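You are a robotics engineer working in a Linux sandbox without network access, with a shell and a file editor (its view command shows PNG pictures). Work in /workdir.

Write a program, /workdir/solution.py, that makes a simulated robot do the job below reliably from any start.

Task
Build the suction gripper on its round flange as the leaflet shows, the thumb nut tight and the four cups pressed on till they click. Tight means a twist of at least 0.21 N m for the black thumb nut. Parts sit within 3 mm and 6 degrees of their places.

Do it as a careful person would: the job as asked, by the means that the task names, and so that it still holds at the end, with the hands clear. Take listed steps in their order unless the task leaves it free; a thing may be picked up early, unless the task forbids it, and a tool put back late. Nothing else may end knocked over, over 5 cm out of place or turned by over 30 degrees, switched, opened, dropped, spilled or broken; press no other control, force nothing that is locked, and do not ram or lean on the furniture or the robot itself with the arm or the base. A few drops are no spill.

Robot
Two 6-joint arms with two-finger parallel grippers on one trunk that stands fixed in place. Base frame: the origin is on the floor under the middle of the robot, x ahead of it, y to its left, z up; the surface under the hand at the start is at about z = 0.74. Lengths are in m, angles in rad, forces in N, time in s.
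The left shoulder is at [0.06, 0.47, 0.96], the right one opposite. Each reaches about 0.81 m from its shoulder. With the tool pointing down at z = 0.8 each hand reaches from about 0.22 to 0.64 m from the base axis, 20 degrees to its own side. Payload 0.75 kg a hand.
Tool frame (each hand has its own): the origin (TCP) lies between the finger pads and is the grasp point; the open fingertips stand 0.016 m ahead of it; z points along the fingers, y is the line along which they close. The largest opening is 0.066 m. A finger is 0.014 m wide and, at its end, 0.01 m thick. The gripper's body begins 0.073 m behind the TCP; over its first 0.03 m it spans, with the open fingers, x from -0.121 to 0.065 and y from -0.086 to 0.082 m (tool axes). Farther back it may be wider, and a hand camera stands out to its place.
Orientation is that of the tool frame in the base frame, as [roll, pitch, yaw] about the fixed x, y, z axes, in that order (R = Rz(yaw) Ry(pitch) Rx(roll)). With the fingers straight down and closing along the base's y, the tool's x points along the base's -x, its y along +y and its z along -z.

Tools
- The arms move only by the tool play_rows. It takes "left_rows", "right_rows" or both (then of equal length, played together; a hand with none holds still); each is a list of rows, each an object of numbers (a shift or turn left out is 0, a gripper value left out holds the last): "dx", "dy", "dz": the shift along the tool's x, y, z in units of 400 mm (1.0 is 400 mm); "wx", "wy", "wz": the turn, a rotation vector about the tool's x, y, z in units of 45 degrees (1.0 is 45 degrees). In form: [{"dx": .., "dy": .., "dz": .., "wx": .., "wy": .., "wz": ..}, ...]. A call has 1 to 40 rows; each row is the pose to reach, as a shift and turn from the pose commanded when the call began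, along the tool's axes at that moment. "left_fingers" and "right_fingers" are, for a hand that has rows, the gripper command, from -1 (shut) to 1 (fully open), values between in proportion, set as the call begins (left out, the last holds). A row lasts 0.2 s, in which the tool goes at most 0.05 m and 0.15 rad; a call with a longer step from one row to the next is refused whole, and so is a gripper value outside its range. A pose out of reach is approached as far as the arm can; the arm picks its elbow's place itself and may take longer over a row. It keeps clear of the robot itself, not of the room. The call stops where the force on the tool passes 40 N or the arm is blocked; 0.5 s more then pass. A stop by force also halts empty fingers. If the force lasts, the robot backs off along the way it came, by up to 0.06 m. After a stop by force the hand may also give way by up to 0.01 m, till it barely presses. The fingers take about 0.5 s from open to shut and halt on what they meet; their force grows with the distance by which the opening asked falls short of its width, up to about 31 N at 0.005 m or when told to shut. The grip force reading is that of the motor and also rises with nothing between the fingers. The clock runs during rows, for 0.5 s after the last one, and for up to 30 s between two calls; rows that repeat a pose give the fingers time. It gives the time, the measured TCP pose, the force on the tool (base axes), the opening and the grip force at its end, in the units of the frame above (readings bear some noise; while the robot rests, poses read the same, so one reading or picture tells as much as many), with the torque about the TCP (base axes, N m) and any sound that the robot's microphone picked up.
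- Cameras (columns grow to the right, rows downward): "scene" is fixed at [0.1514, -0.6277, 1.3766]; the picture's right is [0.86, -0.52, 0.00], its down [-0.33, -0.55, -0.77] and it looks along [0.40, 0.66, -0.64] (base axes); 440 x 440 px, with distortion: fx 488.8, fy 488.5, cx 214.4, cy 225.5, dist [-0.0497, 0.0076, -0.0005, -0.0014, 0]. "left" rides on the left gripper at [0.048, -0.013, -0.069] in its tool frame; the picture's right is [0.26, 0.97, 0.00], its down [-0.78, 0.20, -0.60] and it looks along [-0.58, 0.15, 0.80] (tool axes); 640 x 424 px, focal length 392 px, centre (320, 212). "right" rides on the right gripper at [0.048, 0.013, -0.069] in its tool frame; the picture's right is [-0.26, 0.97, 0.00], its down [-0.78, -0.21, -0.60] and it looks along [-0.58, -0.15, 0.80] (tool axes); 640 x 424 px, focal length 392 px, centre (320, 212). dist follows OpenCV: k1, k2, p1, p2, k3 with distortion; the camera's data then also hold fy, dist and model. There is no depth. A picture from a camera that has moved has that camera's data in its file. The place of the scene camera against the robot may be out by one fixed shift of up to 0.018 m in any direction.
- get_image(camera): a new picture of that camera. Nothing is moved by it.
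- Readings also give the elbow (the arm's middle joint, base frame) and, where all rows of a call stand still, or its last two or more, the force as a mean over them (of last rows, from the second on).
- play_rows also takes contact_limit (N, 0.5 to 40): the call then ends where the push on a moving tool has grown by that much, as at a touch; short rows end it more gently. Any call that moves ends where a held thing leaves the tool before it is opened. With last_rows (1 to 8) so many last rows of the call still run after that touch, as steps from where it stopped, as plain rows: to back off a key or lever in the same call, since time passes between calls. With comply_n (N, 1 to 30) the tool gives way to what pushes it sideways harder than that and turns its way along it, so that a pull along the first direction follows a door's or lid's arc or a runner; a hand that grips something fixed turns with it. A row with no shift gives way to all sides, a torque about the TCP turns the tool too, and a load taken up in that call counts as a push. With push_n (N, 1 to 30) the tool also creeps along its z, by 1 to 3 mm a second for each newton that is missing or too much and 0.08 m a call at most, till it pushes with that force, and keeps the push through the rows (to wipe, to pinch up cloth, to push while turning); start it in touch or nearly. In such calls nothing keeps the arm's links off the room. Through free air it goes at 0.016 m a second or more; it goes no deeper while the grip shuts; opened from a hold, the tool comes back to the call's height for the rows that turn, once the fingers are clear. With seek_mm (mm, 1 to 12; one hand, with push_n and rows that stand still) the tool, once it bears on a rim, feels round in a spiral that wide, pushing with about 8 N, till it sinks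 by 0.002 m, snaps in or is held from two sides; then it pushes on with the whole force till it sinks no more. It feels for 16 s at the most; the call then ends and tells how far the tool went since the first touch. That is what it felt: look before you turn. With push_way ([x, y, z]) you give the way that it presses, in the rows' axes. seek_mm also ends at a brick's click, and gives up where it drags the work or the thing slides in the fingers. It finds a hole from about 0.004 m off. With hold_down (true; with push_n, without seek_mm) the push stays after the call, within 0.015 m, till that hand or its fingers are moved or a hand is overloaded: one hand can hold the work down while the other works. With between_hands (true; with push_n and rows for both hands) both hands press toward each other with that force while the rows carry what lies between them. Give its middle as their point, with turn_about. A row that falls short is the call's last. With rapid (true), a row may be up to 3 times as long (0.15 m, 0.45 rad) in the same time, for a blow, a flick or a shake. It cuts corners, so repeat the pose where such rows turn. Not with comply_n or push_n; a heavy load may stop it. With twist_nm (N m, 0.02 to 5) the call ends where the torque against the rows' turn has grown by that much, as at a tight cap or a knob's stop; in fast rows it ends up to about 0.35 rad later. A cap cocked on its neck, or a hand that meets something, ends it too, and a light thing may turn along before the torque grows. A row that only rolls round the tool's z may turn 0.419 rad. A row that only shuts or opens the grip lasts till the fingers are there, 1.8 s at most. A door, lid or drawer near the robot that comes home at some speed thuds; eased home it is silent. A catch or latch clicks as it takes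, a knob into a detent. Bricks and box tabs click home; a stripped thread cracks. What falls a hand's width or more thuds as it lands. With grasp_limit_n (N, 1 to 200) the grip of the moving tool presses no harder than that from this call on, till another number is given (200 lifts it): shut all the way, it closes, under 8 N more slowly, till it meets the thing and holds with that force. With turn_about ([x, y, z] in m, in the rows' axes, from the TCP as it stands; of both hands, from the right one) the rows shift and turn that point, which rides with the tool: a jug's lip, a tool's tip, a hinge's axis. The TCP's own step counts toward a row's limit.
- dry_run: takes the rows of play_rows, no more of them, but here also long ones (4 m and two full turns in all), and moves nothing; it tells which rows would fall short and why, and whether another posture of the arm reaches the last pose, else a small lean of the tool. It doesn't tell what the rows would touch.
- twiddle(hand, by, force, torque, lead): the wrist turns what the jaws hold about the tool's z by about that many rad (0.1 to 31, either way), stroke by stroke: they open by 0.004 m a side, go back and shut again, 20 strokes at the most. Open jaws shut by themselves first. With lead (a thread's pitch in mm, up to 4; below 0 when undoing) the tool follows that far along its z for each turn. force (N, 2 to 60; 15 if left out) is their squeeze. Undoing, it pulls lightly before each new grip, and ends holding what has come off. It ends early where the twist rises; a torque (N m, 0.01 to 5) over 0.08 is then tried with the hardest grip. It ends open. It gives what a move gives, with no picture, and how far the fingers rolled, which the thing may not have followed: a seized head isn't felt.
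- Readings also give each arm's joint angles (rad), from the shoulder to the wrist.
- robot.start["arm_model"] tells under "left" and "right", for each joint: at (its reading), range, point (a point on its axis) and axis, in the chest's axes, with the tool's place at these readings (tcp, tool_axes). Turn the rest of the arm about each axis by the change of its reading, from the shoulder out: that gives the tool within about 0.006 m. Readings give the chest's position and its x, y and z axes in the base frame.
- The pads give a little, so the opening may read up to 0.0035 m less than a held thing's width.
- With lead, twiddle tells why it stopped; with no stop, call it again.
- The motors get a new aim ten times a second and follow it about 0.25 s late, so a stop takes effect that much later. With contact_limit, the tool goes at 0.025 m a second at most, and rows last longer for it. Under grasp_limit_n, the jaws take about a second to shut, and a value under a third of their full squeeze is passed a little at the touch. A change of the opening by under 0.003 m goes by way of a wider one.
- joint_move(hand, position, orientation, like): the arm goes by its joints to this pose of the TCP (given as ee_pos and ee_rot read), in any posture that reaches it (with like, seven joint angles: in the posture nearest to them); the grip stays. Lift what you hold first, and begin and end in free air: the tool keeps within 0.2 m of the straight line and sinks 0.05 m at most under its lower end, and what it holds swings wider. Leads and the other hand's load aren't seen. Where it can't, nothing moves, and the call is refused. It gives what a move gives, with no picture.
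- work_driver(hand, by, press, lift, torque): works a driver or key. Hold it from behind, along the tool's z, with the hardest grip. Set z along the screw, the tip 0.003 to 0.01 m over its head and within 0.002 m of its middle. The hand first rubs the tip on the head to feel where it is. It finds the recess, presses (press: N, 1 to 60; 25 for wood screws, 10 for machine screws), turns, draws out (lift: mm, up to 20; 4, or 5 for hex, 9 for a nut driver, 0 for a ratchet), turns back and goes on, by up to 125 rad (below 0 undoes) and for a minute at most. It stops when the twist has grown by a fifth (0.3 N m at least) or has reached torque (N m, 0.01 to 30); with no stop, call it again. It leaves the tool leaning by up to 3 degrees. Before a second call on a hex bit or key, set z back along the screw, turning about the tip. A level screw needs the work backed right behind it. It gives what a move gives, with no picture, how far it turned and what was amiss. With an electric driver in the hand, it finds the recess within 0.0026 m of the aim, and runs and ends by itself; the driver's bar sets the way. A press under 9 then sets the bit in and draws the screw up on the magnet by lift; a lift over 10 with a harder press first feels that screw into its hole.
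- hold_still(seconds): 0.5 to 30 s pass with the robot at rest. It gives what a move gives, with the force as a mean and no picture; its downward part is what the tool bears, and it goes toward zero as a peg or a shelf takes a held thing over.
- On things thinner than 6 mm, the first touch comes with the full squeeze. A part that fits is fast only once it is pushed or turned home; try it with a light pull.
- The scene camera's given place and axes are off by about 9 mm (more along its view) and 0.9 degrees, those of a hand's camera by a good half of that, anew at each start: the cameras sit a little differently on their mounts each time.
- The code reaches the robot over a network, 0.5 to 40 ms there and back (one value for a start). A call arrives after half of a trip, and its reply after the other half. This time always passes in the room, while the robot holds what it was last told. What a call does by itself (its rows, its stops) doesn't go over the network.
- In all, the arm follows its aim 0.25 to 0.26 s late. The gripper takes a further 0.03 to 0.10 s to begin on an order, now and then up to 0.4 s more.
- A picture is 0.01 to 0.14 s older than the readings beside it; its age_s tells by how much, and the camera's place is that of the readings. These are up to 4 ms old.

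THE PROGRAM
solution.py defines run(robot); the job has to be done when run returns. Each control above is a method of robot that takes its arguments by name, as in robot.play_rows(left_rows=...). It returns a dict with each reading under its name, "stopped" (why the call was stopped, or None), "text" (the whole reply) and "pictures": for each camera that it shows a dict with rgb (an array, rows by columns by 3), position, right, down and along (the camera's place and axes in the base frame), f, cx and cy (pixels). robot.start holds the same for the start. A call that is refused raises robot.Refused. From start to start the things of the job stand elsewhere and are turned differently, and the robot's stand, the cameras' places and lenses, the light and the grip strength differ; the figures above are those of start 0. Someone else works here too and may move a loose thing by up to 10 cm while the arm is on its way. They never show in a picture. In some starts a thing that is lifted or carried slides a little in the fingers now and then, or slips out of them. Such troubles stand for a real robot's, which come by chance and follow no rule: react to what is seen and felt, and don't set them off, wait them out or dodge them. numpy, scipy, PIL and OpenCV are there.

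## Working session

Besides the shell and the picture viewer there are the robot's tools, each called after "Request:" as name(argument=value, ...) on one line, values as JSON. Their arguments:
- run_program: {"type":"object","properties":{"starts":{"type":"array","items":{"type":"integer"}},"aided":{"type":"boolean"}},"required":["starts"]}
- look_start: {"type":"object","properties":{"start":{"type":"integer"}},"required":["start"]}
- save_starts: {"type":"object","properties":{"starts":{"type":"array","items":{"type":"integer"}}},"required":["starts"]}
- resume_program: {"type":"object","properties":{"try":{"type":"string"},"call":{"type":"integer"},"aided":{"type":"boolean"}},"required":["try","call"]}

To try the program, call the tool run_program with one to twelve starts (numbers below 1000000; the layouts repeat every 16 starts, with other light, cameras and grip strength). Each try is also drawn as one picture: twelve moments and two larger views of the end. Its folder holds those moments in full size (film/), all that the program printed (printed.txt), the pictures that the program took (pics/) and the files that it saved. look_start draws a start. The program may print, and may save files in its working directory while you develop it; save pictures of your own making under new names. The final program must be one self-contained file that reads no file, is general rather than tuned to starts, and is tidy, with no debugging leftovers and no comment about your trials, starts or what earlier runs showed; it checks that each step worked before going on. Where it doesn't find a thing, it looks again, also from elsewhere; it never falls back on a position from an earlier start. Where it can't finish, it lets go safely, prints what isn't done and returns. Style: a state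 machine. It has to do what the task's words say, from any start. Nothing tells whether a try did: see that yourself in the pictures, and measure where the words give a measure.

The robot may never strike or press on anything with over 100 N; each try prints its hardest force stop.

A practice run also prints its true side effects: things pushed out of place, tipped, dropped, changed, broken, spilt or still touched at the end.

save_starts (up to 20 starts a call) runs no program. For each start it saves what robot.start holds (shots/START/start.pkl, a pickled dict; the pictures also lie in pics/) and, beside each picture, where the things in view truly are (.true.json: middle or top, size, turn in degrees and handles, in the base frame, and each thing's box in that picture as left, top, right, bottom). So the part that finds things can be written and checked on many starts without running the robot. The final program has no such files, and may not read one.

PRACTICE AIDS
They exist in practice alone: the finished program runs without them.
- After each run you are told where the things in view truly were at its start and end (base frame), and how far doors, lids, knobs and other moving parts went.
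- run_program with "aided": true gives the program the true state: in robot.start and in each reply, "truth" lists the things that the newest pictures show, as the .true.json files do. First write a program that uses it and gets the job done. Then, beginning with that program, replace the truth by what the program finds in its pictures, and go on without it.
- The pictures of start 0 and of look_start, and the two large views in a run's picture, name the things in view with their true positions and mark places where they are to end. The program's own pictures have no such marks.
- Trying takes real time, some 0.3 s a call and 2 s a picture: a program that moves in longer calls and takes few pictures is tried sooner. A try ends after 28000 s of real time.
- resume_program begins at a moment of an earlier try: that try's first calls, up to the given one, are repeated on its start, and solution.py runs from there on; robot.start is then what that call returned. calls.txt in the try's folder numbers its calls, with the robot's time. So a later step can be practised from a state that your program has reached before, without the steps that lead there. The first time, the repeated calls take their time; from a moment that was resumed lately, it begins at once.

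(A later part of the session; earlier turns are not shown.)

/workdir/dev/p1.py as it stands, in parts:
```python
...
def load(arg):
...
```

View /workdir/runs/035_start166/pics/000_scene.png

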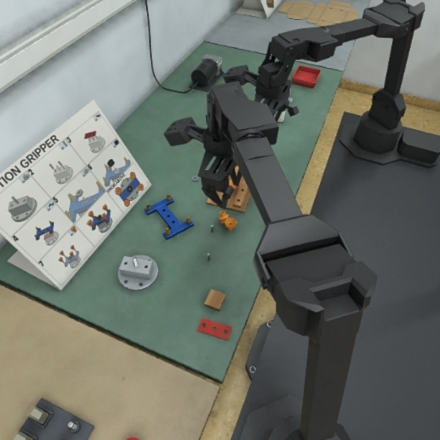

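Request:
save_starts(starts=[166,5000,5001,5002,5003,5004,5005,5006,5007,5008,5009,5010,5011,5012,5013,5014,5015,5016,5017,5018])

```text
shots/166: start.pkl, pics/000_scene.true.json, pics/000_right.true.json, pics/000_left.true.json
shots/5000: start.pkl, pics/000_scene.true.json, pics/000_right.true.json, pics/000_left.true.json
shots/5001: start.pkl, pics/000_scene.true.json, pics/000_right.true.json, pics/000_left.true.json
shots/5002: start.pkl, pics/000_scene.true.json, pics/000_right.true.json, pics/000_left.true.json
shots/5003: start.pkl, pics/000_scene.true.json, pics/000_right.true.json, pics/000_left.true.json
shots/5004: start.pkl, pics/000_scene.true.json, pics/000_right.true.json, pics/000_left.true.json
shots/5005: start.pkl, pics/000_scene.true.json, pics/000_right.true.json, pics/000_left.true.json
shots/5006: start.pkl, pics/000_scene.true.json, pics/000_right.true.json, pics/000_left.true.json
shots/5007: start.pkl, pics/000_scene.true.json, pics/000_right.true.json, pics/000_left.true.json
shots/5008: start.pkl, pics/000_scene.true.json, pics/000_right.true.json, pics/000_left.true.json
shots/5009: start.pkl, pics/000_scene.true.json, pics/000_right.true.json, pics/000_left.true.json
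shots/5010: start.pkl, pics/000_scene.true.json, pics/000_right.true.json, pics/000_left.true.json
shots/5011: start.pkl, pics/000_scene.true.json, pics/000_right.true.json, pics/000_left.true.json
shots/5012: start.pkl, pics/000_scene.true.json, pics/000_right.true.json, pics/000_left.true.json
shots/5013: start.pkl, pics/000_scene.true.json, pics/000_right.true.json, pics/000_left.true.json
shots/5014: start.pkl, pics/000_scene.true.json, pics/000_right.true.json, pics/000_left.true.json
shots/5015: start.pkl, pics/000_scene.true.json, pics/000_right.true.json, pics/000_left.true.json
shots/5016: start.pkl, pics/000_scene.true.json, pics/000_right.true.json, pics/000_left.true.json
shots/5017: start.pkl, pics/000_scene.true.json, pics/000_right.true.json, pics/000_left.true.json
shots/5018: start.pkl, pics/000_scene.true.json, pics/000_right.true.json, pics/000_left.true.json
```

```bash
cd /workdir/dev; cat > ex.py <<'E'
import glob,cv2,numpy as np,os
rows=[]
for d in glob.glob('/workdir/shots/*'):
    st=int(os.path.basename(d))
    if st<100: continue
    rows.append([st]+[np.median(cv2.imread(glob.glob(f'{d}/pics/*{h}.png')[0])[...,1]) for h in('left','right','scene')])
A=np.array(sorted(rows)); print(len(A),'pct',np.percentile(A[:,1:],[0,5,50,95,100],axis=0).T.tolist()); print(A[(A[:,1:].max(1)>195)|(A[:,1:].min(1)<85)])
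E
python3 ex.py
```

```text
20 pct [[115.0, 117.85, 128.5, 162.5, 172.0], [113.0, 113.0, 144.0, 165.60000000000008, 253.0], [98.0, 109.4, 122.0, 151.3, 157.0]]
[[166. 129. 253. 118.]]
```

Request:
save_starts(starts=[5019,5020,5021,5022,5023,5024,5025,5026,5027,5028,5029,5030,5031,5032,5033,5034,5035,5036,5037,5038])

```text
shots/5019: start.pkl, pics/000_scene.true.json, pics/000_right.true.json, pics/000_left.true.json
shots/5020: start.pkl, pics/000_scene.true.json, pics/000_right.true.json, pics/000_left.true.json
shots/5021: start.pkl, pics/000_scene.true.json, pics/000_right.true.json, pics/000_left.true.json
shots/5022: start.pkl, pics/000_scene.true.json, pics/000_right.true.json, pics/000_left.true.json
shots/5023: start.pkl, pics/000_scene.true.json, pics/000_right.true.json, pics/000_left.true.json
shots/5024: start.pkl, pics/000_scene.true.json, pics/000_right.true.json, pics/000_left.true.json
shots/5025: start.pkl, pics/000_scene.true.json, pics/000_right.true.json, pics/000_left.true.json
shots/5026: start.pkl, pics/000_scene.true.json, pics/000_right.true.json, pics/000_left.true.json
shots/5027: start.pkl, pics/000_scene.true.json, pics/000_right.true.json, pics/000_left.true.json
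shots/5028: start.pkl, pics/000_scene.true.json, pics/000_right.true.json, pics/000_left.true.json
shots/5029: start.pkl, pics/000_scene.true.json, pics/000_right.true.json, pics/000_left.true.json
shots/5030: start.pkl, pics/000_scene.true.json, pics/000_right.true.json, pics/000_left.true.json
shots/5031: start.pkl, pics/000_scene.true.json, pics/000_right.true.json, pics/000_left.true.json
shots/5032: start.pkl, pics/000_scene.true.json, pics/000_right.true.json, pics/000_left.true.json
shots/5033: start.pkl, pics/000_scene.true.json, pics/000_right.true.json, pics/000_left.true.json
shots/5034: start.pkl, pics/000_scene.true.json, pics/000_right.true.json, pics/000_left.true.json
shots/5035: start.pkl, pics/000_scene.true.json, pics/000_right.true.json, pics/000_left.true.json
shots/5036: start.pkl, pics/000_scene.true.json, pics/000_right.true.json, pics/000_left.true.json
shots/5037: start.pkl, pics/000_scene.true.json, pics/000_right.true.json, pics/000_left.true.json
shots/5038: start.pkl, pics/000_scene.true.json, pics/000_right.true.json, pics/000_left.true.json
```

Request:
save_starts(starts=[5039,5040,5041,5042,5043,5044,5045,5046,5047,5048,5049,5050,5051,5052,5053,5054,5055,5056,5057,5058])

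```text
shots/5039: start.pkl, pics/000_scene.true.json, pics/000_right.true.json, pics/000_left.true.json
shots/5040: start.pkl, pics/000_scene.true.json, pics/000_right.true.json, pics/000_left.true.json
shots/5041: start.pkl, pics/000_scene.true.json, pics/000_right.true.json, pics/000_left.true.json
shots/5042: start.pkl, pics/000_scene.true.json, pics/000_right.true.json, pics/000_left.true.json
shots/5043: start.pkl, pics/000_scene.true.json, pics/000_right.true.json, pics/000_left.true.json
shots/5044: start.pkl, pics/000_scene.true.json, pics/000_right.true.json, pics/000_left.true.json
shots/5045: start.pkl, pics/000_scene.true.json, pics/000_right.true.json, pics/000_left.true.json
shots/5046: start.pkl, pics/000_scene.true.json, pics/000_right.true.json, pics/000_left.true.json
shots/5047: start.pkl, pics/000_scene.true.json, pics/000_right.true.json, pics/000_left.true.json
shots/5048: start.pkl, pics/000_scene.true.json, pics/000_right.true.json, pics/000_left.true.json
shots/5049: start.pkl, pics/000_scene.true.json, pics/000_right.true.json, pics/000_left.true.json
shots/5050: start.pkl, pics/000_scene.true.json, pics/000_right.true.json, pics/000_left.true.json
shots/5051: start.pkl, pics/000_scene.true.json, pics/000_right.true.json, pics/000_left.true.json
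shots/5052: start.pkl, pics/000_scene.true.json, pics/000_right.true.json, pics/000_left.true.json
shots/5053: start.pkl, pics/000_scene.true.json, pics/000_right.true.json, pics/000_left.true.json
shots/5054: start.pkl, pics/000_scene.true.json, pics/000_right.true.json, pics/000_left.true.json
shots/5055: start.pkl, pics/000_scene.true.json, pics/000_right.true.json, pics/000_left.true.json
shots/5056: start.pkl, pics/000_scene.true.json, pics/000_right.true.json, pics/000_left.true.json
shots/5057: start.pkl, pics/000_scene.true.json, pics/000_right.true.json, pics/000_left.true.json
shots/5058: start.pkl, pics/000_scene.true.json, pics/000_right.true.json, pics/000_left.true.json
```

Request:
save_starts(starts=[5062,5078,5094,5110,5126,5142,5158,5174,5190,5206,5222,5238,5254,5270,5286,5302,5318,5334,5350,5366])

```text
shots/5062: start.pkl, pics/000_scene.true.json, pics/000_right.true.json, pics/000_left.true.json
shots/5078: start.pkl, pics/000_scene.true.json, pics/000_right.true.json, pics/000_left.true.json
shots/5094: start.pkl, pics/000_scene.true.json, pics/000_right.true.json, pics/000_left.true.json
shots/5110: start.pkl, pics/000_scene.true.json, pics/000_right.true.json, pics/000_left.true.json
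shots/5126: start.pkl, pics/000_scene.true.json, pics/000_right.true.json, pics/000_left.true.json
shots/5142: start.pkl, pics/000_scene.true.json, pics/000_right.true.json, pics/000_left.true.json
shots/5158: start.pkl, pics/000_scene.true.json, pics/000_right.true.json, pics/000_left.true.json
shots/5174: start.pkl, pics/000_scene.true.json, pics/000_right.true.json, pics/000_left.true.json
shots/5190: start.pkl, pics/000_scene.true.json, pics/000_right.true.json, pics/000_left.true.json
shots/5206: start.pkl, pics/000_scene.true.json, pics/000_right.true.json, pics/000_left.true.json
shots/5222: start.pkl, pics/000_scene.true.json, pics/000_right.true.json, pics/000_left.true.json
shots/5238: start.pkl, pics/000_scene.true.json, pics/000_right.true.json, pics/000_left.true.json
shots/5254: start.pkl, pics/000_scene.true.json, pics/000_right.true.json, pics/000_left.true.json
shots/5270: start.pkl, pics/000_scene.true.json, pics/000_right.true.json, pics/000_left.true.json
shots/5286: start.pkl, pics/000_scene.true.json, pics/000_right.true.json, pics/000_left.true.json
shots/5302: start.pkl, pics/000_scene.true.json, pics/000_right.true.json, pics/000_left.true.json
shots/5318: start.pkl, pics/000_scene.true.json, pics/000_right.true.json, pics/000_left.true.json
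shots/5334: start.pkl, pics/000_scene.true.json, pics/000_right.true.json, pics/000_left.true.json
shots/5350: start.pkl, pics/000_scene.true.json, pics/000_right.true.json, pics/000_left.true.json
shots/5366: start.pkl, pics/000_scene.true.json, pics/000_right.true.json, pics/000_left.true.json
```

```bash
cd /workdir/dev; python3 ex.py; python3 - <<'E'
import pickle
s=pickle.load(open('/workdir/shots/166/start.pkl','rb'))
print({k:v for k,v in s.items() if k not in('pictures','text','arm_model')})
E
```

```text
80 pct [[107.0, 111.0, 132.0, 167.0, 172.0], [110.0, 115.85, 135.0, 161.69999999999996, 253.0], [94.0, 101.8, 122.5, 152.14999999999998, 158.0]]
[[166. 129. 253. 118.]]
{'stopped': None, 't': 0.0, 'left_ee_pos': [0.3357, 0.1125, 1.0515], 'left_ee_rot': [3.133, -0.009, 3.14], 'left_ft_force': [-1.2, -0.2, 0.4], 'left_wrist_torque': [0.01, 0.04, 0.01], 'left_gripper_width': 0.066, 'left_grip_force': 0.0, 'left_joint angles': [0.913, 0.337, 0.0, 1.141, 0.002, 1.677, 0.911], 'left_elbow': [0.154, 0.3485, 1.2218], 'right_ee_pos': [0.3316, -0.1248, 1.033], 'right_ee_rot': [-3.131, -0.009, -3.141], 'right_ft_force': [0.1, -0.4, 0.5], 'right_wrist_torque': [0.0, 0.03, -0.01], 'right_gripper_width': 0.0661, 'right_grip_force': 0.1, 'right_joint angles': [0.904, 0.286, 0.0, 1.278, 0.0, 1.59, 0.904], 'right_elbow': [0.1491, -0.3586, 1.2317], 'chest position': [0.0, -0.0001, 0.9599], 'chest axes': [[1.0, -0.0004, 0.0], [0.0004, 1.0, 0.0], [0.0, 0.0, 1.0]]}
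```

```bash
cd /workdir; sed -n 1,300p src/h_plan.py
```

```text
# ---------------------------------------------------------------- grasps and where they fit


def patch(x0, x1, y0, y1, z, spacing):
    xs, ys = (np.linspace(a, b, 2 + int((b - a) / spacing)) for a, b in ((x0, x1), (y0, y1)))
    return np.array([(x, y, z) for x in xs for y in ys])


def finger_section(z):
    """The bounds of a finger in x and y at that z. Its end takes up 14 by 10 mm, which is more than shows of it."""
    x0, x1, y0, y1 = (np.interp(z, (-58, 16.2), ends) for ends in ((-28.4, -1.6), (23, 7), (7.4, 0), (34.7, 2)))
    return min(x0, -7), x1, y0, max(y1, 10)


FINGER_POINTS = np.vstack([patch(*finger_section(z), z, 5 + (16 - z) / 6)
                           for z in (16.2, 12, 7, 1, -6, -14, -24, -35, -46, -58)])
BODY_POINTS = np.vstack([patch(-121, 65, -86, 86, -73, 16), outline(-121, 65, -86, 86, -103, 25)[:, :3],
                         patch(28, 66, -36, 36, -57, 14)] + [ring(0, 0, z, 55, 25)[:, :3] for z in (-150, -200, -240)])
FARTHEST_WRIST = 594.0
LEAST_ROOM = 1.5
SHOVE = 40.0
STANDOFF = 30.0     # how much farther off than before a grasp the hand looks before a shove
LIFTS_WITHIN = 535.0        # the leverage up to which a shoulder can raise the flange
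FLANGE_WEIGHT = 5.2
EASY, HARD = 7.0, 20.0      # costs: of an errand that needs no second thought, and of one that is a last resort


def hand_points(opening):
    return np.vstack([*both_fingers(FINGER_POINTS, opening), BODY_POINTS])


@dataclass(eq=False)
class Grasp:
    hold: np.ndarray    # the thing's pose in the tool frame
    spot: tuple         # the point of it that is between the pads
    width: float
    cost: float         # what speaks against it
    exact: bool         # whether the thing can be mounted in this grasp
    give: float         # by how much the fingers may stop short

    def fits(self, opening):
        return -3.5 < opening - self.width < 1.5


def grasps(spot, pad, width, slants, steepest, cost=0.0, turn=0.0, give=2.0, low=False):
    """Grasps with a spot of the thing at the pad point, the hand slanting by these angles about its closing line.

    For a low thing the pad point changes over to the corner of the pad that the slant brings down.
    """
    found = []
    for slant in slants:
        R = rot_z(turn) @ rot_y(deg(slant)) @ DOWN
        point = np.array(pad) * (-1 if low and (0 < slant < 50 or slant < -50) else 1, 1, 1)
        found.append(Grasp(inv(pose(R, spot - R @ point)), spot, width, cost, abs(slant) <= steepest, give))
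    return found


SLANTS = np.arange(-60, 61, 7.5)
GRASPS = {
    "pin": grasps((0, 0, 20.5), (3.3, 0, 13.7), 7.8, SLANTS, 53, give=3.2)
    + grasps((0, 0, 15), (3.3, 0, 13.7), 7.8, (-90, -70, 70, 90), -1, 1.0),
    "gasket": [grasp for x in (0, -14, 14, -29, 29) for grasp in
               grasps((x, 0, 1.5), (4, 0, 15.5), 33.6, SLANTS[2:-2], 23 - abs(x), abs(x) / 15, give=2.5, low=True)],
    "frame": [grasp for x in (0, -18, 18) for grasp in
              grasps((x, 0, 6), (3.3, 0, 13), 31.8, SLANTS[2:-2], 15 - abs(x), abs(x) / 12, low=True)]
    + [grasp for y in (-36, -28, 28, 36) for grasp in
       grasps((55, y, 6), (3.3, 0, 13), 19.8, SLANTS[2:-2], -1, abs(y) / 10, deg(90), low=True)],
    "washer": grasps((0, 0, 1.5), (4.5, 0, 15.5), 24, SLANTS[2:-2], 23, give=2.5, low=True),
    "nut": grasps((0, 0, 7.5), (3, 0, 12), 31.6, SLANTS, 30, low=True)
    + grasps((0, 0, 9), (3, 0, 12), 31.6, np.r_[67.5:293:7.5], -1, 1.0),
    "cup": grasps((0, 0, 27), (2, 0, -1), 31, SLANTS, 38, give=8.0)
    + grasps((0, 0, 6), (3.3, 0, 13), 16.7, np.r_[120:241:7.5], -1, 1.0),
    "flange": grasps((0, 0, 28), (2, 0, 6), 39.8, SLANTS[2:-2], -1)
    + [grasp for turn in range(0, 180, 30) for z in (62, 69) for grasp in
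       grasps((0, 0, z), (3.3, 0, 11), 7.4, SLANTS[2:-2:2], -1, z / 15, deg(turn))],
}
BY_THE_NUT = [grasp for turn in range(0, 180, 30) for grasp in
              grasps((0, 0, 70), (3, 0, 12), 31.6, SLANTS[4:-4:2], -1, 0.0, deg(turn))]
SCREWING = grasps((0, 0, 10), (0, 0, 12), 31.6, [0], 0)[0]      # the nut is on the axis that the hand rolls about
ON_ITS_SIDE = {"pin": deg(90), "nut": deg(98), "cup": deg(100)}     # how far a thing is tilted to be laid down
ALL_ROUND = np.arange(0, 2 * math.pi, deg(15))
UPRIGHT = [rot_z(turn) for turn in ALL_ROUND]
ASLANT = [R @ rot_y(deg(tilt)) for R in UPRIGHT for tilt in (-35, 35)]      # from which a nut drops upright


def ways_to_leave(thing):
    """Choices of rotations to put the thing down in. One that lies may take several moves to be stood up."""
    choices, lean = [UPRIGHT], lean_of(thing.pose)
    if thing.kind in ON_ITS_SIDE and lean > deg(50):
        choices += [[rot_z(turn + half) @ rot_y(sign * ON_ITS_SIDE[thing.kind]) for half in (0, math.pi)
                     for sign in (-1, 1)] for turn in ALL_ROUND[:12:3]]
        choices += [[R @ DOWN for R in UPRIGHT]] if lean > deg(120) else [ASLANT] * (thing.kind == "nut")
    return choices


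def spins(kind):
    """The turns about its own axis that leave a thing looking the same."""
    return (0, math.pi) if SHAPES[kind].period else ALL_ROUND


def likenesses(thing):
    """All poses in which the thing would look as it does."""
    T = thing.pose
    if not thing.shape.period:
        T = T @ pose(rot_z(math.atan2(T[2, 1], T[2, 0])))   # one of the spins is to have a level y
    ways = [T, T @ flipped(thing.kind)] if thing.kind in BOTH_WAYS_UP else [T]
    return [way @ pose(rot_z(spin)) for way in ways if len(ways) == 1 or way[2, 2] > -0.3 for spin in spins(thing.kind)]


def backed(T, distance):
    return shifted(T, -distance * T[:3, 2])


def wrist_of(arm, T):
    return T[:3, 3] - WRIST_TO_TCP * T[:3, 2] - SHOULDER[arm.side] - arm.errors[:3]


def strain(arm, T):
    """What speaks against a pose of the hand: its lean, a stretched arm, joints near their limits."""
    lean, reach = math.pi - lean_of(T), norm(wrist_of(arm, T))
    if lean > deg(56) or reach > FARTHEST_WRIST:
        return math.inf
    slack = arm.slack(T)
    if slack < 0.1:
        return math.inf
    return (lean / deg(22)) ** 2 + (max(reach - 530, 0) / 25) ** 2 + 4 * max(0.6 - slack, 0) ** 2


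def drawn_in(arm, T, reach, farthest_x=math.inf):
    """The pose, brought nearer to the shoulder till the wrist is within that reach."""
    T = shifted(T, (min(farthest_x - T[0, 3], 0), 0, 0))
    while norm(wrist_of(arm, T)) > reach and norm(wrist_of(arm, T)[:2]) > 100:
        T = shifted(T, -3 * unit(wrist_of(arm, T) * (1, 1, 0)))
    return T


def leverage(arm, T):
    """A measure of the torque that the hand and its load put on the shoulder."""
    return 0.7 * norm(wrist_of(arm, T)[:2]) + 0.3 * reach_of(arm, T[:2, 3])


def reach_of(arm, xy):
    return norm(xy - SHOULDER[arm.side][:2], axis=-1)


def stretch(arm, spots):
    """What speaks against the arm putting a thing down at each of the spots."""
    return np.maximum(reach_of(arm, spots) - 520, 0) ** 2 / 2500


@dataclass
class Stance:
    """Poses of the hand and the thing, how far the fingers are to open there, and what speaks against it."""
    cost: float = math.inf
    tool: np.ndarray = None
    thing: np.ndarray = None
    opening: float = 0.0


@dataclass(eq=False)
class Seat:
    """Where a part belongs on the flange or the frame."""
    kind: str
    base: str
    place: tuple
    entry: float        # how far above its seat the part meets the hole, stud or barb
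    enough: float       # how near to its seat it has to be brought before it is let go
    rests: float = 2.5  # and how near it has to lie afterwards
    part: Thing = None
    fast: bool = False  # whether the part is done with: seated, clicked on or tightened


def leaflet():
    return ([Seat("pin", "flange", (x, 0, 28), 14, 10.5) for x in (-HOLE_X, HOLE_X)]
            + [Seat("gasket", "flange", (0, 0, 42), 32, 8), Seat("frame", "flange", (0, 0, 46), 28, 5),
               Seat("washer", "flange", (0, 0, 58), 16, 9), Seat("nut", "flange", (0, 0, 62), 12, 9.5, 10.5)]
            + [Seat("cup", "frame", (x, y, 25.2), 11, 4, 7) for x, y in BARBS])


@dataclass
class Errand:
    """A thing to be taken to its seat or to a spot on the table, or only dragged; without a grasp it is shoved."""
    cost: float = math.inf
    arm: Arm = None
    thing: Thing = None
    grasp: Grasp = None
    take: Stance = None
    seat: Seat = None
    spot: np.ndarray = None
    attitudes: list = None      # the rotations that the thing may be given there
    left: np.ndarray = None     # and its pose as planned
    shift: np.ndarray = None    # by which it is dragged or shoved


def cheapest(options):
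    return min(options, key=lambda option: option.cost)


@contextmanager
def supposing(thing, T):
    """Puts the thing at that pose for a while, in thought."""
    start = thing.pose
    thing.put(T)
    yield
    thing.put(start)


class Planner:
    """Finds errands, and poses for them that are in reach and keep clear of everything."""

    def __init__(self, scene):
        self.scene = scene
        self.arms = list(scene.arms.values())
        self.tried = []     # poses of the hand that were of no avail

    def seat_pose(self, seat):
        base = self.scene.all(seat.base)[0].pose
        return pose(rot_z(heading(base[:3, 0])), apply(base, seat.place))

    # stances

    def over_floor(self, T, opening):
        """The pose, drawn back as far as it takes to keep the fingertips off the floor; and how far that is."""
        points = apply(T, np.vstack(both_fingers(FINGER_POINTS, opening)))
        short = max((self.scene.floor(points) + 0.7 - points[:, 2]).max(), 0) / -T[2, 2]
        return backed(T, short), short

    def crowding(self, T, opening, ignored=()):
        """What speaks against the hand being at T and backing away from there."""
        points = apply(T, hand_points(opening))
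        body = points[-len(BODY_POINTS):]
        room = min(self.scene.room(np.vstack([points - back * T[:3, 2] for back in (0, 25, 55)]), ignored),
                   (body[:, 2] - self.scene.floor(body)).min() - 4)
        again = sum(3 * (opening > 0) + 4 * (norm(gap(T, old)[3:]) < 0.3)
                    for old in self.tried if norm(T[:3, 3] - old[:3, 3]) < 25)
        return math.inf if room < LEAST_ROOM else max(9 - room, 0) ** 2 / 10 + again

    def stance(self, arm, grasp, poses, bound, ignored=(), clear_by=0.0):
        """The best way to hold a thing in one of these poses, if one costs less than the bound."""
        best, tools = Stance(bound), [T @ inv(grasp.hold) for T in poses]
        for cost, k in sorted((strain(arm, T), k) for k, T in enumerate(tools)):
            for spare, back in ((16, 0), (10, 0), (6, 0), (10, 1.2)):
                if cost >= best.cost:
                    break
                opening = min(grasp.width + spare, WIDEST)
                T, short = self.over_floor(backed(tools[k], back), opening)
                short += back
                if short <= grasp.give:
                    crowding = self.crowding(shifted(T, UP * clear_by), opening, ignored)
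                    best = cheapest([best, Stance(cost + short / 3 + back + crowding, T, poses[k], opening)])
        return best if best.tool is not None else Stance()

    def taking(self, arm, thing, grasp, bound=math.inf):
        return self.stance(arm, grasp, likenesses(thing), bound)

    def mounting(self, arm, thing, grasp, seat, bound=math.inf):
        poses = [self.seat_pose(seat) @ pose(rot_z(spin)) for spin in spins(seat.kind)]
        return self.stance(arm, grasp, poses, bound, thing.group, 7.0)

    def leaving(self, arm, thing, grasp, xy, rotations, bound=math.inf):
        return self.stance(arm, grasp, [resting(thing.kind, R, xy, TABLE) for R in rotations], bound, thing.group)

    def unloading(self, arm, thing, grasp, R):
        """A way to put the held thing down in the open nearby, tilted as by that rotation."""
        spots, costs = self.open_spots(thing)
        spot = spots[(costs + stretch(arm, spots)).argmin()]
        return self.leaving(arm, thing, grasp, spot, [turn @ R for turn in UPRIGHT], HARD)

    def pressing(self, cup):
        """The errand that sets the shut fingertips on a cup."""
        top, errands = apply(cup.pose, UP * cup.shape.height), []
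        for arm, lean, roll in product(self.arms, (0, 12, 24, 36), ALL_ROUND[::3]):
            R = arm.facing(top, deg(lean), roll)[:3, :3]
            T = pose(R, top - R @ TIP)
            errands.append(Errand(strain(arm, T) + self.crowding(T, 0, [cup]), arm, cup, None, Stance(0, T)))
        return cheapest(errands)

    def drags(self, thing, ways, farthest):
        """The shifts along those ways by which the thing can be dragged over the mat through free room."""
        shifts, skin, foot = [np.zeros(3)], np.vstack([member.skin for member in thing.group]), thing.skin
        shortest = 10 if self.scene.room(skin, thing.group) >= 0 else 25
        for way in ways:
            for shift in np.arange(shortest, farthest + 1, 5)[:, None] * way:
                if self.scene.room(skin + shift, thing.group) < 4 or self.scene.floor(foot + shift, 4).max() > TABLE:
                    break
                shifts.append(shift)
        return np.array(shifts)

    def drag_in(self, arm, thing, T):
        """The shift that brings a heavy thing, held from T, as near to lifting reach as may be."""
        turns = np.radians([0, -20, 20, -40, 40, -60, 60]) if leverage(arm, T) > LIFTS_WITHIN else ()
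        shifts = self.drags(thing, [rot_z(turn) @ -unit(wrist_of(arm, T) * (1, 1, 0)) for turn in turns], 70)
        return min(shifts, key=lambda shift: max(leverage(arm, shifted(T, shift)), LIFTS_WITHIN) + norm(shift) / 10)

    # errands

    def direct(self, things, seats, bound=math.inf):
        """The best errand that takes one of the things to one of the seats, if one costs less than the bound."""
```

```bash
cd /workdir; sed -n 300,540p src/h_plan.py
```

```text
        """The best errand that takes one of the things to one of the seats, if one costs less than the bound."""
        best = Errand(bound)
        for grasp in sorted((g for g in GRASPS[seats[0].kind] if g.exact), key=lambda g: g.hold[2, 2]):
            for arm in self.arms:
                takes = [self.taking(arm, thing, grasp, best.cost) for thing in things]
                take, thing = min(zip(takes, things), key=lambda pair: pair[0].cost)
                for seat in seats if take.cost < best.cost else ():
                    cost = take.cost + grasp.cost
                    cost += self.mounting(arm, thing, grasp, seat, best.cost - cost).cost
                    best = cheapest([best, Errand(cost, arm, thing, grasp, take, seat)])
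        return best

    def to_spots(self, thing, arm, spots, costs, choices=(UPRIGHT,)):
        """Errands that take the thing to a few of the best spots, each of which has its cost.

        There is one for each choice of the rotations that it may be given.
        """
        takes = [(self.taking(arm, thing, grasp), grasp) for grasp in GRASPS[thing.kind]]
        takes = [(take.cost + grasp.cost + self.heft(arm, thing, take), take, grasp) for take, grasp in takes]
        takes.sort(key=lambda entry: entry[0])
        costs = costs.copy()
        for _ in range(6):
            spot = spots[costs.argmin()]
            for rotations in choices:
                best = Errand()
                for cost, take, grasp in takes:
                    cost += costs.min()
                    if cost < best.cost:
                        leave = self.leaving(arm, thing, grasp, spot, rotations, best.cost - cost)
                        errand = Errand(cost + leave.cost, arm, thing, grasp, take, None, spot, rotations, leave.thing)
                        best = cheapest([best, errand])
                yield best
            costs[norm(spots - spot, axis=1) < 35] = math.inf

    def heft(self, arm, thing, take):
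        """What speaks against lifting the thing from that stance."""
        if thing.kind != "flange" or take.tool is None:
            return 0.0
        if any(rider.kind == "frame" for rider in thing.riders) or self.scene.strays():
            return math.inf
        shift = self.drag_in(arm, thing, take.tool)
        beyond = leverage(arm, shifted(take.tool, shift)) - LIFTS_WITHIN
        return norm(shift) / 25 + max(beyond, 0) ** 2 / 40 if beyond < 25 else math.inf

    def ease(self, thing):
        """What it costs to pick the thing up at all; where it can't be, a figure that grows with its distance."""
        bound = HARD + max(min(reach_of(arm, thing.middle[:2]) for arm in self.arms) - 560, 0) / 5
        for grasp, arm in product(GRASPS[thing.kind], self.arms):
            bound = min(bound, grasp.cost + self.taking(arm, thing, grasp, bound - grasp.cost).cost)
        return bound

    def relay(self, thing, goals, onward):
        """The best errand that puts the thing down in the open, in reach of the arm that serves the goals.

        Its cost includes what onward() tells with the thing there.
        """
        spots, costs = self.open_spots(thing)
        near = {arm: reach_of(arm, np.array(goals)).min() for arm in self.arms}
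        costs += np.min([stretch(arm, spots) for arm in self.arms if near[arm] <= max(min(near.values()), 550)], 0)
        errands = [errand for arm in self.arms for errand in
                   self.to_spots(thing, arm, spots, costs + stretch(arm, spots), ways_to_leave(thing)) if errand.arm]
        for errand in errands:
            if errand.attitudes is ASLANT:
                errand.left = pose(None, np.r_[errand.spot, TABLE])
        best, upside_down = Errand(), lean_of(thing.pose) > deg(120)
        for errand in sorted(errands, key=lambda errand: errand.cost + 6 * lean_of(errand.left))[:16]:
            if errand.cost < best.cost:
                lean = lean_of(errand.left)
                with supposing(thing, errand.left):
                    cost = errand.cost + (2.7 * lean ** 2 if upside_down and lean > 1 else onward())
                best = cheapest([best, replace(errand, cost=cost)])
        return best

    def bring(self, thing, seats):
        """The best errand that stands the thing where it can be mounted from."""
        return self.relay(thing, [self.seat_pose(seat)[:2, 3] for seat in seats],
                          lambda: self.direct([thing], seats, HARD).cost)

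    def make_room(self, thing):
        """The best errand that takes another part out of the way of the hand that is to fetch this one."""
        best, flange, now = Errand(), self.scene.all("flange")[0], self.ease(thing)
        for other in self.scene.things:
            loose = other.kind in GRASPS and other is not thing and other not in flange.riders
            if loose and norm(other.middle - thing.middle) < 170 + other.shape.radius:
                with supposing(other, shifted(other.pose, -1000 * UP)):
                    helps = self.ease(thing) < now - 4
                if helps:
                    best = cheapest([best, self.relay(other, [flange.middle[:2]], lambda: self.ease(thing))])
        return best

    def as_site(self, spots):
        """What speaks against building at each of these spots."""
        reach = np.min([reach_of(arm, spots) for arm in self.arms], 0)
        return np.maximum(320 - spots[:, 0], 0) / 15 + np.maximum(reach - 500, 0) ** 2 / 600

    def move_flange(self, parts, urgency=1.0):
        """An errand that takes the flange to a better place for mounting the parts, if one is worth the trouble."""
        flange = self.scene.all("flange")[0]
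        spots, room = self.free_spots(flange, flange.middle[:2])
        room += max(member.shape.radius for member in flange.group) - flange.shape.radius
        reaches = {arm: reach_of(arm, spots) for arm in self.arms}
        costs = self.as_site(spots) + np.maximum(45 - room, 0) ** 2 / 300 + norm(spots - spots[-1], axis=1) / 200
        for part in parts:
            fetcher = min(self.arms, key=lambda arm: reach_of(arm, part.middle[:2]))
            costs += np.clip((reaches[fetcher] - 530) / 60, 0, 1) * urgency * max((part.shape.radius / 25) ** 2, 0.8)
        worth = np.where((costs < costs[-1] - 2) & (room > 8), costs, math.inf)
        return cheapest(errand for arm in self.arms for errand in
                        self.to_spots(flange, arm, spots, worth + np.maximum(reaches[arm] - 560, 0) ** 2 / 900))

    def drag_flange(self, thing, seats):
        """The best errand that drags the flange to where it lets the thing be picked up or mounted."""
        best, flange = Errand(), self.scene.all("flange")[0]
        holds = BY_THE_NUT if any(rider.kind == "nut" for rider in flange.riders) else GRASPS["flange"]
        takes = [(self.taking(arm, flange, grasp), arm, grasp) for arm, grasp in product(self.arms, holds)]
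        take, arm, grasp = min(takes, key=lambda entry: entry[0].cost + entry[2].cost)
        free = take.tool is not None and not self.scene.strays()
        shifts = self.drags(flange, [R[:, 0] for R in UPRIGHT[::2]] if free else [], 100)
        shifts = shifts[np.isin(np.rint(norm(shifts, axis=1)), (30, 60, 100))]
        costs = take.cost + self.as_site((flange.middle + shifts)[:, :2]) + norm(shifts, axis=1) / 100
        onward = self.relief(thing, seats)
        for cost, shift in sorted(zip(costs, shifts), key=lambda pair: pair[0]):
            T = shifted(take.tool, shift)
            cost += strain(arm, T) + self.crowding(T, take.opening, flange.group)
            if cost < best.cost:
                cost += onward(shifted(flange.pose, shift))
                best = cheapest([best, Errand(cost, arm, flange, grasp, take, shift=shift)])
        return best

    def fetch_flange(self, thing, seats):
        """The errand that takes the flange to the arm which can pick the thing up, if that helps."""
        errand = self.move_flange([thing], HARD)
        return replace(errand, cost=errand.cost + self.relief(thing, seats)(errand.left)) if errand.arm else errand

    def relief(self, thing, seats):
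        """A function of the flange's pose: what is then left of the trouble with the thing; infinite if most is."""
        stuck = self.ease(thing) > EASY

        def trouble():
            return self.ease(thing) if stuck else self.direct([thing], seats, HARD).cost

        def onward(T):
            with supposing(self.scene.all("flange")[0], T):
                return cost if (cost := trouble()) < enough else math.inf

        enough = min(trouble(), HARD) - 4
        return onward

    def shove(self, thing):
        """The best errand that pushes the thing with the shut fingers to where it is easier to pick up."""
        best, lies, perched = Errand(), thing.pose[:3, :3], thing in self.scene.strays()
        if self.ease(thing) < EASY:
            return best
        if thing.kind not in ("pin", "cup"):
            lies = turn_onto(lies[:, 2], UP * math.copysign(1, lies[2, 2])) @ lies
        skin, heights = thing.skin + 3 * perched * UP, (3, 10, 17) if perched else (0, 10, 17, 27)
        for asides in ((0,), (-5, 5, -10, 10)):
            for way in (R[:, 0] for R in UPRIGHT):
                end = (thing.middle + way * (SHOVE - 6))[:2]
                room = self.scene.room(np.vstack([skin + way * k * SHOVE for k in (0.5, 0.75, 1)]), thing.group)
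                cost = max(20 - room, 0) / 3 + max(-way[0], 0) * max((420 if perched else 300) - end[0], 0) / 10
                if room <= (2 if asides == (0,) else 0) or cost > best.cost:
                    continue
                errand = self.behind(thing, way, heights, asides, best.cost - cost)
                if errand.arm:
                    with supposing(thing, resting(thing.kind, lies, end, self.scene.level(end))):
                        cost += errand.cost + (EASY if perched else self.ease(thing))
                    best = cheapest([best, replace(errand, cost=cost)])
            if best.arm:
                break
        return best

    def behind(self, thing, way, heights, asides, bound):
        """The best shove of the thing along that way, if one costs less than the bound."""
        best, fingers = Errand(bound), np.vstack(both_fingers(FINGER_POINTS, 0))
        bottom, top = thing.skin[:, 2].min(), thing.skin[:, 2].max()
        heights = [height for height in heights if bottom + height < top - 0.5]
        for arm, lean, roll, height, aside in product(self.arms, (0, 15, 30, 38, 45), ALL_ROUND[::3], heights, asides):
            R = arm.facing(thing.middle, deg(lean), roll)[:3, :3]
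            start = pose(R, np.r_[thing.middle[:2], bottom + height] + aside * np.cross(UP, way) - R @ TIP)
            start, cost = self.over_floor(start, 0)[0], height / 10
            if cost + strain(arm, start) > best.cost or thing.distance(apply(start, fingers) + UP).min() > 0:
                continue
            while thing.distance(apply(start, fingers)).min() < 6:
                start = shifted(start, -2 * way)
            for T in (shifted(start, way * k * SHOVE) for k in (0, 0.5, 1)):
                if cost < best.cost:
                    cost += (strain(arm, T) + self.crowding(T, 0, thing.group) + self.over_floor(T, 0)[1] ** 2) / 3
            if cost < best.cost:
                cost += self.crowding(backed(start, STANDOFF + 25), WIDEST) / 3
            best = cheapest([best, Errand(cost, arm, thing, None, Stance(cost, start), shift=way * SHOVE)])
        return best if best.arm else Errand()

    # ways

    def way(self, arm, goal, clearance):
        """Poses that take the hand up, that far over what is on the table, and down to the goal."""
        start = arm.tool
        twist = gap(start, goal)
        if norm(twist[:2]) < 45 and norm(twist[3:]) < 0.3 and norm(twist[:2]) < 10 + abs(twist[2]):
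            return [goal]
        line_of_flight = np.linspace(start[:2, 3], goal[:2, 3], 20)
        tops = [thing.skin[:, 2].max() for thing in self.scene.things
                if norm(line_of_flight - thing.middle[:2], axis=1).min() < thing.shape.radius + 150]
        cruise, reach = max(tops + [TABLE + 45]) + clearance, 540 if arm.load else 570
        ends = [shifted(T, UP * max(cruise - T[2, 3], 0)) for T in (start, goal)]
        return [drawn_in(arm, ends[0], FARTHEST_WRIST), drawn_in(arm, ends[0], reach, 540),
                drawn_in(arm, ends[1], reach, 540), drawn_in(arm, ends[1], FARTHEST_WRIST), goal]

    def viewpoint(self, arm, target, roll, distance):
        """A pose from which the camera has the target just ahead of the fingers, as far as the arm allows."""
        poses = []
        for lean in (-15, 0, 15, 30):
            T = arm.facing(target, deg(lean), roll)
            T = shifted(T, target - apply(T @ arm.mount(), (0, -0.2 * distance, distance)))
            T[:3, 3] = np.clip(T[:3, 3], (260, -420, TABLE + 150), (540, 420, math.inf))
            poses.append(T)
        return drawn_in(arm, min(poses, key=lambda T: max(norm(wrist_of(arm, T)), 570)), 570)

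    def free_spots(self, thing, *more):
        """Spots on the mat, and how far the thing would there be from the others."""
        spots = np.array([(x, y) for x in np.arange(265, 530, 10.0) for y in np.arange(-380, 381, 10.0)] + list(more))
        free = cv2.distanceTransform((self.scene.open & (self.scene.heights == 0)).astype(np.uint8), cv2.DIST_L2, 3)
        cells = np.rint((spots - CHART_FROM) / CELL).astype(int)
        room = free[cells[:, 1], cells[:, 0]] * CELL
        for other in self.scene.things:
            if other not in thing.group:
                shadow = cv2.convexHull(other.skin[:, :2].astype(np.float32))
                room = np.minimum(room, [-cv2.pointPolygonTest(shadow, spot, True) for spot in spots.tolist()])
        return spots, room - max(member.shape.radius for member in thing.group)

    def open_spots(self, thing):
        """Spots on the mat, and what speaks against leaving the part at each."""
        spots, room = self.free_spots(thing)
        costs = np.where(room > 8, np.maximum(45 - room, 0) ** 2 / 400, math.inf)
        costs += np.maximum(300 - spots[:, 0], 0) / 25 + norm(spots - thing.middle[:2], axis=1) / 500
        costs += np.maximum(140 - norm(spots - self.scene.all("flange")[0].middle[:2], axis=1), 0) / 15
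        return spots, costs
```

```bash
cd /workdir; sed -n 296,356p src/k_job.py; cat dev/odd.sh dev/ed.py dev/wrap.py; bash dev/odd.sh 035 | cut -c1-200 | head -90
```

```text
        for distance in (60, 30, 28, 26):
            if not self.travel(arm, backed(take.tool, distance + standoff), opening):
                self.planner.tried.append(take.tool)
                return self.lose(thing)
            before = thing.middle
            view = self.look(arm)
            there = shown(thing, view, self.scene.things)[0] <= GLIMPSE or self.scene.track(thing, [view])
            log('  seen', there, (thing.middle - before).round(1), 'sup %.2f' % support(thing, [view], self.scene.things)[0]); keep(view, self.scene.things)  # dev
            if not there:
                self.scene.glaring.append(thing.middle)
                return self.lose(thing)
            if norm(thing.middle - planned) > 5:
                break
            take.tool, take.thing = self.planner.over_floor(thing.pose @ offset, take.opening)[0], thing.pose
            if distance < 60 and norm(thing.middle - before) < 1.5:
                return self.grasp if self.errand.grasp else self.shove
        return self.choose

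    def lower(self, T, steps, way):
        """Brings the hand down to T along that way, in steps that take up its errors, or till it meets something.

        Returns how far it is short.
        """
        arm = self.arm
        for distance in steps + (0, 0, 0):
            if not arm.move(shifted(T, -distance * way), pace=8):
                return math.inf
            log('    down', distance, err(arm, shifted(T, -distance * way)), 'fz %.1f' % arm.force[2])  # dev
            short = gap(arm.tool, T)[:3] @ way
            if short < 1 or short > distance + 1 and arm.force[2] + arm.load > PRESSING:
                break
        return short

    def grasp(self):
        arm, thing, take, grasp = self.arm, self.thing, self.errand.take, self.errand.grasp
        if self.lower(take.tool, (10, 3), take.tool[:3, 2]) < grasp.give:
            arm.grip(0)
            log('  shut', err(arm, take.tool), state(arm))  # dev
            if grasp.fits(arm.opening):
                planned, found = inv(take.tool) @ thing.pose, inv(arm.tool) @ thing.pose
                self.hold = self.gripped = shifted(planned, (found - planned)[:3, 3] * (1, 0, 1))
                self.width, self.tries, arm.clicked = arm.opening, 0, False
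                self.scene.things = [other for other in self.scene.things if other not in thing.group]
                return self.drag if thing.kind == "flange" else self.lift
        self.planner.tried.append(take.tool)
        self.let_go(take.opening)
        return self.lose(thing)

    def drag(self):
        """Slides the flange over the mat: out of the way, or nearer if it is too far out for the arm to lift."""
        arm, errand = self.arm, self.errand
        shift = self.planner.drag_in(arm, self.thing, arm.tool) if errand.shift is None else errand.shift
        log('  drag', shift, leverage(arm, arm.tool))  # dev
        arm.load, errand.take.thing = FLANGE_WEIGHT, shifted(errand.take.thing, shift)
        if shift.any():
            arm.move(shifted(arm.tool, shift), pace=8)
        self.goal = errand.take
        return self.lift if errand.shift is None else self.leave

    def lift(self):
        arm = self.arm
#!/bin/bash
# only what is out of the ordinary
for d in /workdir/runs/$1_start*; do r=$(basename $d); echo "#### $r $(grep -o 'heard: [a-z ]*' $d/replies.txt | sort | uniq -c | tr -s ' \n' ' ')"
/workdir/dev/br.sh $r 140 | grep -v -E "CHECK \[\('(pin|gasket|frame|washer|cup)', \(-?[01]\.[0-9]\)\)|CHECK \[\('nut', \(7|errand none|== (survey|finish|inspect|leave|tighten)|aside|stalls 1( 2)?$|drag \[" | awk '/^ errand/{e=$0; n=1; if($0~/cost [1-9][0-9]/){print; n=0}; next} /TIGHT/{printf "%s\n",$0; next} {if(n){print e; n=0}; print}'; done
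def sub(f,a,b,n=1):
    f='/workdir/src/'+{'A':'a_math','B':'b_shapes','C':'c_view','F':'f_arm','G':'g_scene','H':'h_plan','K':'k_job'}[f]+'.py'
    s=open(f).read(); assert s.count(a)==n,(f,a,s.count(a)); open(f,'w').write(s.replace(a,b))
def cut(f,a,b,new):
    f='/workdir/src/'+{'A':'a_math','B':'b_shapes','C':'c_view','F':'f_arm','G':'g_scene','H':'h_plan','K':'k_job'}[f]+'.py'
    s=open(f).read(); assert s.count(a)==1,(a,s.count(a)); i=s.index(a); j=s.index(b,i); open(f,'w').write(s[:i]+new+s[j:])
import sys,os; sys.path.insert(0,'/workdir/dev')
import core
@core.guarded
def run(robot): core.Job(robot).run()
#### 035_start156  4 heard: snap 
 TIGHT 0.42 0.80
 errand l cup (580,23) cost 9.1 take 6.2 lean 37 open 16 slant 37 -> seat
 flange False [0. 0. 0. 0.] sup 0.25
#### 035_start157  4 heard: snap 
 errand l flange (461,-12) cost 17.4 take 3.5 lean 30 open 16 slant 29 -> [385. 240.] 0
 errand r pin (585,-98) cost 8.7 take 3.2 lean 22 open 16 slant 22 -> [335. -40.] 0
 set down False [0. 0. 0.] sup 0.45
== find 190 t 300
 found pin [335.8 -40.3 755. ] lean 0
 TIGHT 0.36 0.11
 errand l cup (357,2) cost 0.5 take 0.4 lean 7 open 16 slant 7 -> seat
== press 732 t 1172
 errand r cup (564,-29) cost 10.2 take 4.2 lean 37 open 16 slant 37 -> [355. 0.] 0
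#### 035_start158  4 heard: snap 
 errand l nut (290,-145) cost 6.2 take 4.3 lean 29 open 16 slant 29 -> seat
 seen False [0. 0. 0.] sup -0.02
== find 253 t 379
 found nut [ 301. -209.8 747.5] lean 0
 TIGHT 0.37 0.07
 errand r cup (352,-62) cost 26.1 take 0.7 lean 9 open 16 slant 59 -> [305. 0.] 100
== find 592 t 981
 carve cup [304. 6. 759.] [1.6 2.1 2.4 2.7 2.9 3. 3.1 3.1]
 carve cup [508. 150. 759.] [3.8 3.8 3.8 3.8 3.8 3.8 3.8 3.9]
 carve cup [302. 8. 769.] [1.6 2.3 2.8 3. 3.1 3.1 3.2 3.2]
 carve cup [496. 142. 769.] [3.8 3.8 3.8 3.8 3.8 3.8 3.9 3.9]
 on flange cup [304. 8. 753.] 0.63 lean 71
 on flange cup [304. 8. 753.] 0.63 lean 71
 on flange cup [494. 138. 752.] 0.01 lean 71
 on flange cup [493. 139. 754.] 0.00 lean 61
 found cup [304. 7.5 752.8] lean 71
#### 035_start159  4 heard: snap 
 errand l flange (556,66) cost 17.4 take 2.2 lean 30 open 15 slant 29 -> [405. 330.] 0
 TIGHT 0.37 0.27
#### 035_start160  4 heard: snap 
 errand l flange (467,49) cost 13.9 take 2.2 lean 22 open 16 slant 22 -> [455. 130.] 0
 TIGHT 0.3 0.30
#### 035_start161  4 heard: snap 
 errand l gasket (537,168) cost 2.4 take 1.3 lean 9 open 16 slant 22 -> seat
   stalls 1 1
 TIGHT 0.35 0.47
#### 035_start162  4 heard: snap 
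 errand l pin (324,139) cost 0.2 take 0.1 lean 0 open 16 slant 0 -> seat
 flange False [0. 0. 0. 0.] sup -0.00
 TIGHT 0.33 0.30
#### 035_start163  4 heard: snap 
 errand l flange (399,3) cost 11.0 take 1.9 lean 15 open 16 slant 14 -> [365. 40.] 0
 errand l gasket (333,147) cost 7.4 take 3.2 lean 21 open 16 slant 0 -> [355. 250.] 0
== find 179 t 307
 found gasket [333.1 147.5 751.2] lean 20
 TIGHT 0.32 0.00
#### 035_start164  4 heard: snap 
 errand r gasket (594,-32) cost 17.1 take 9.6 lean 37 open 16 slant 37 -> [ 485. -350.] 0
 TIGHT 0.31 0.79
 errand r cup (620,-223) cost 2.5 take 1.5 lean 22 open 16 slant 22 -> seat
 seen False [0. 0. 0.] sup 0.01
== find 614 t 1088
 found cup [ 525.3 -218.3 753.7] lean 0
#### 035_start165  4 heard: snap 
 errand r flange (517,-56) cost 11.5 take 2.6 lean 22 open 16 slant 22 -> [315. 10.] 0
 TIGHT 0.31 0.47
#### 035_start166 
== find 66 t 193
 carve cup [386. -46. 759.] [0.7 0.8 0.8 0.8 0.8 0.9 0.9 0.9]
 carve cup [370. -72. 759.] [0.7 0.8 0.8 0.8 0.9 0.9 0.9 0.9]
 carve cup [394. -34. 769.] [0.8 0.8 0.8 0.9 0.9 0.9 0.9 0.9]
 carve cup [378. -60. 769.] [0.8 0.8 0.8 0.8 0.8 0.9 0.9 0.9]
 on flange cup [383. -47. 758.] 0.24 lean 67
 on flange cup [384. -46. 758.] 0.22 lean 66
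 on flange cup [387. -42. 761.] 0.21 lean 67
 on flange cup [385. -44. 760.] 0.21 lean 68
 found frame [537.5 -4.3 757.7] lean 0
 found cup [358.9 -39.1 753.6] lean 0
 found nut [ 290.5 -158.6 747.5] lean 0
 found washer [ 532.1 -185.5 742. ] lean 0
 found pin [402.2 -6.9 755. ] lean 0
 found pin [374.9 85.1 755. ] lean 0
== find 76 t 249
 gone washer
 gone pin
 carve cup [ 412. -178. 759.] [19.6 19.9 19.9 20. 20. 20. 20. 20. ]
 carve cup [388. -58. 759.] [24.5 24.6 24.6 24.6 24.7 24.8 24.8 24.8]
 carve cup [ 404. -170. 769.] [19.8 20.1 20.1 20.2 20.5 20.6 20.6 20.7]
 carve cup [384. -52. 769.] [24.6 24.6 24.6 24.7 24.8 24.8 24.8 24.8]
 on flange washer [510. 165. 753.] 0.07 lean 22
 on flange washer [486. 205. 788.] 0.07 lean 27
 on flange washer [509. 157. 753.] 0.06 lean 18
 on flange washer [481. 221. 754.] 0.06 lean 15
 on flange pin [536. 178. 786.] 0.24 lean 90
 on flange pin [536. 178. 786.] 0.23 lean 90
```

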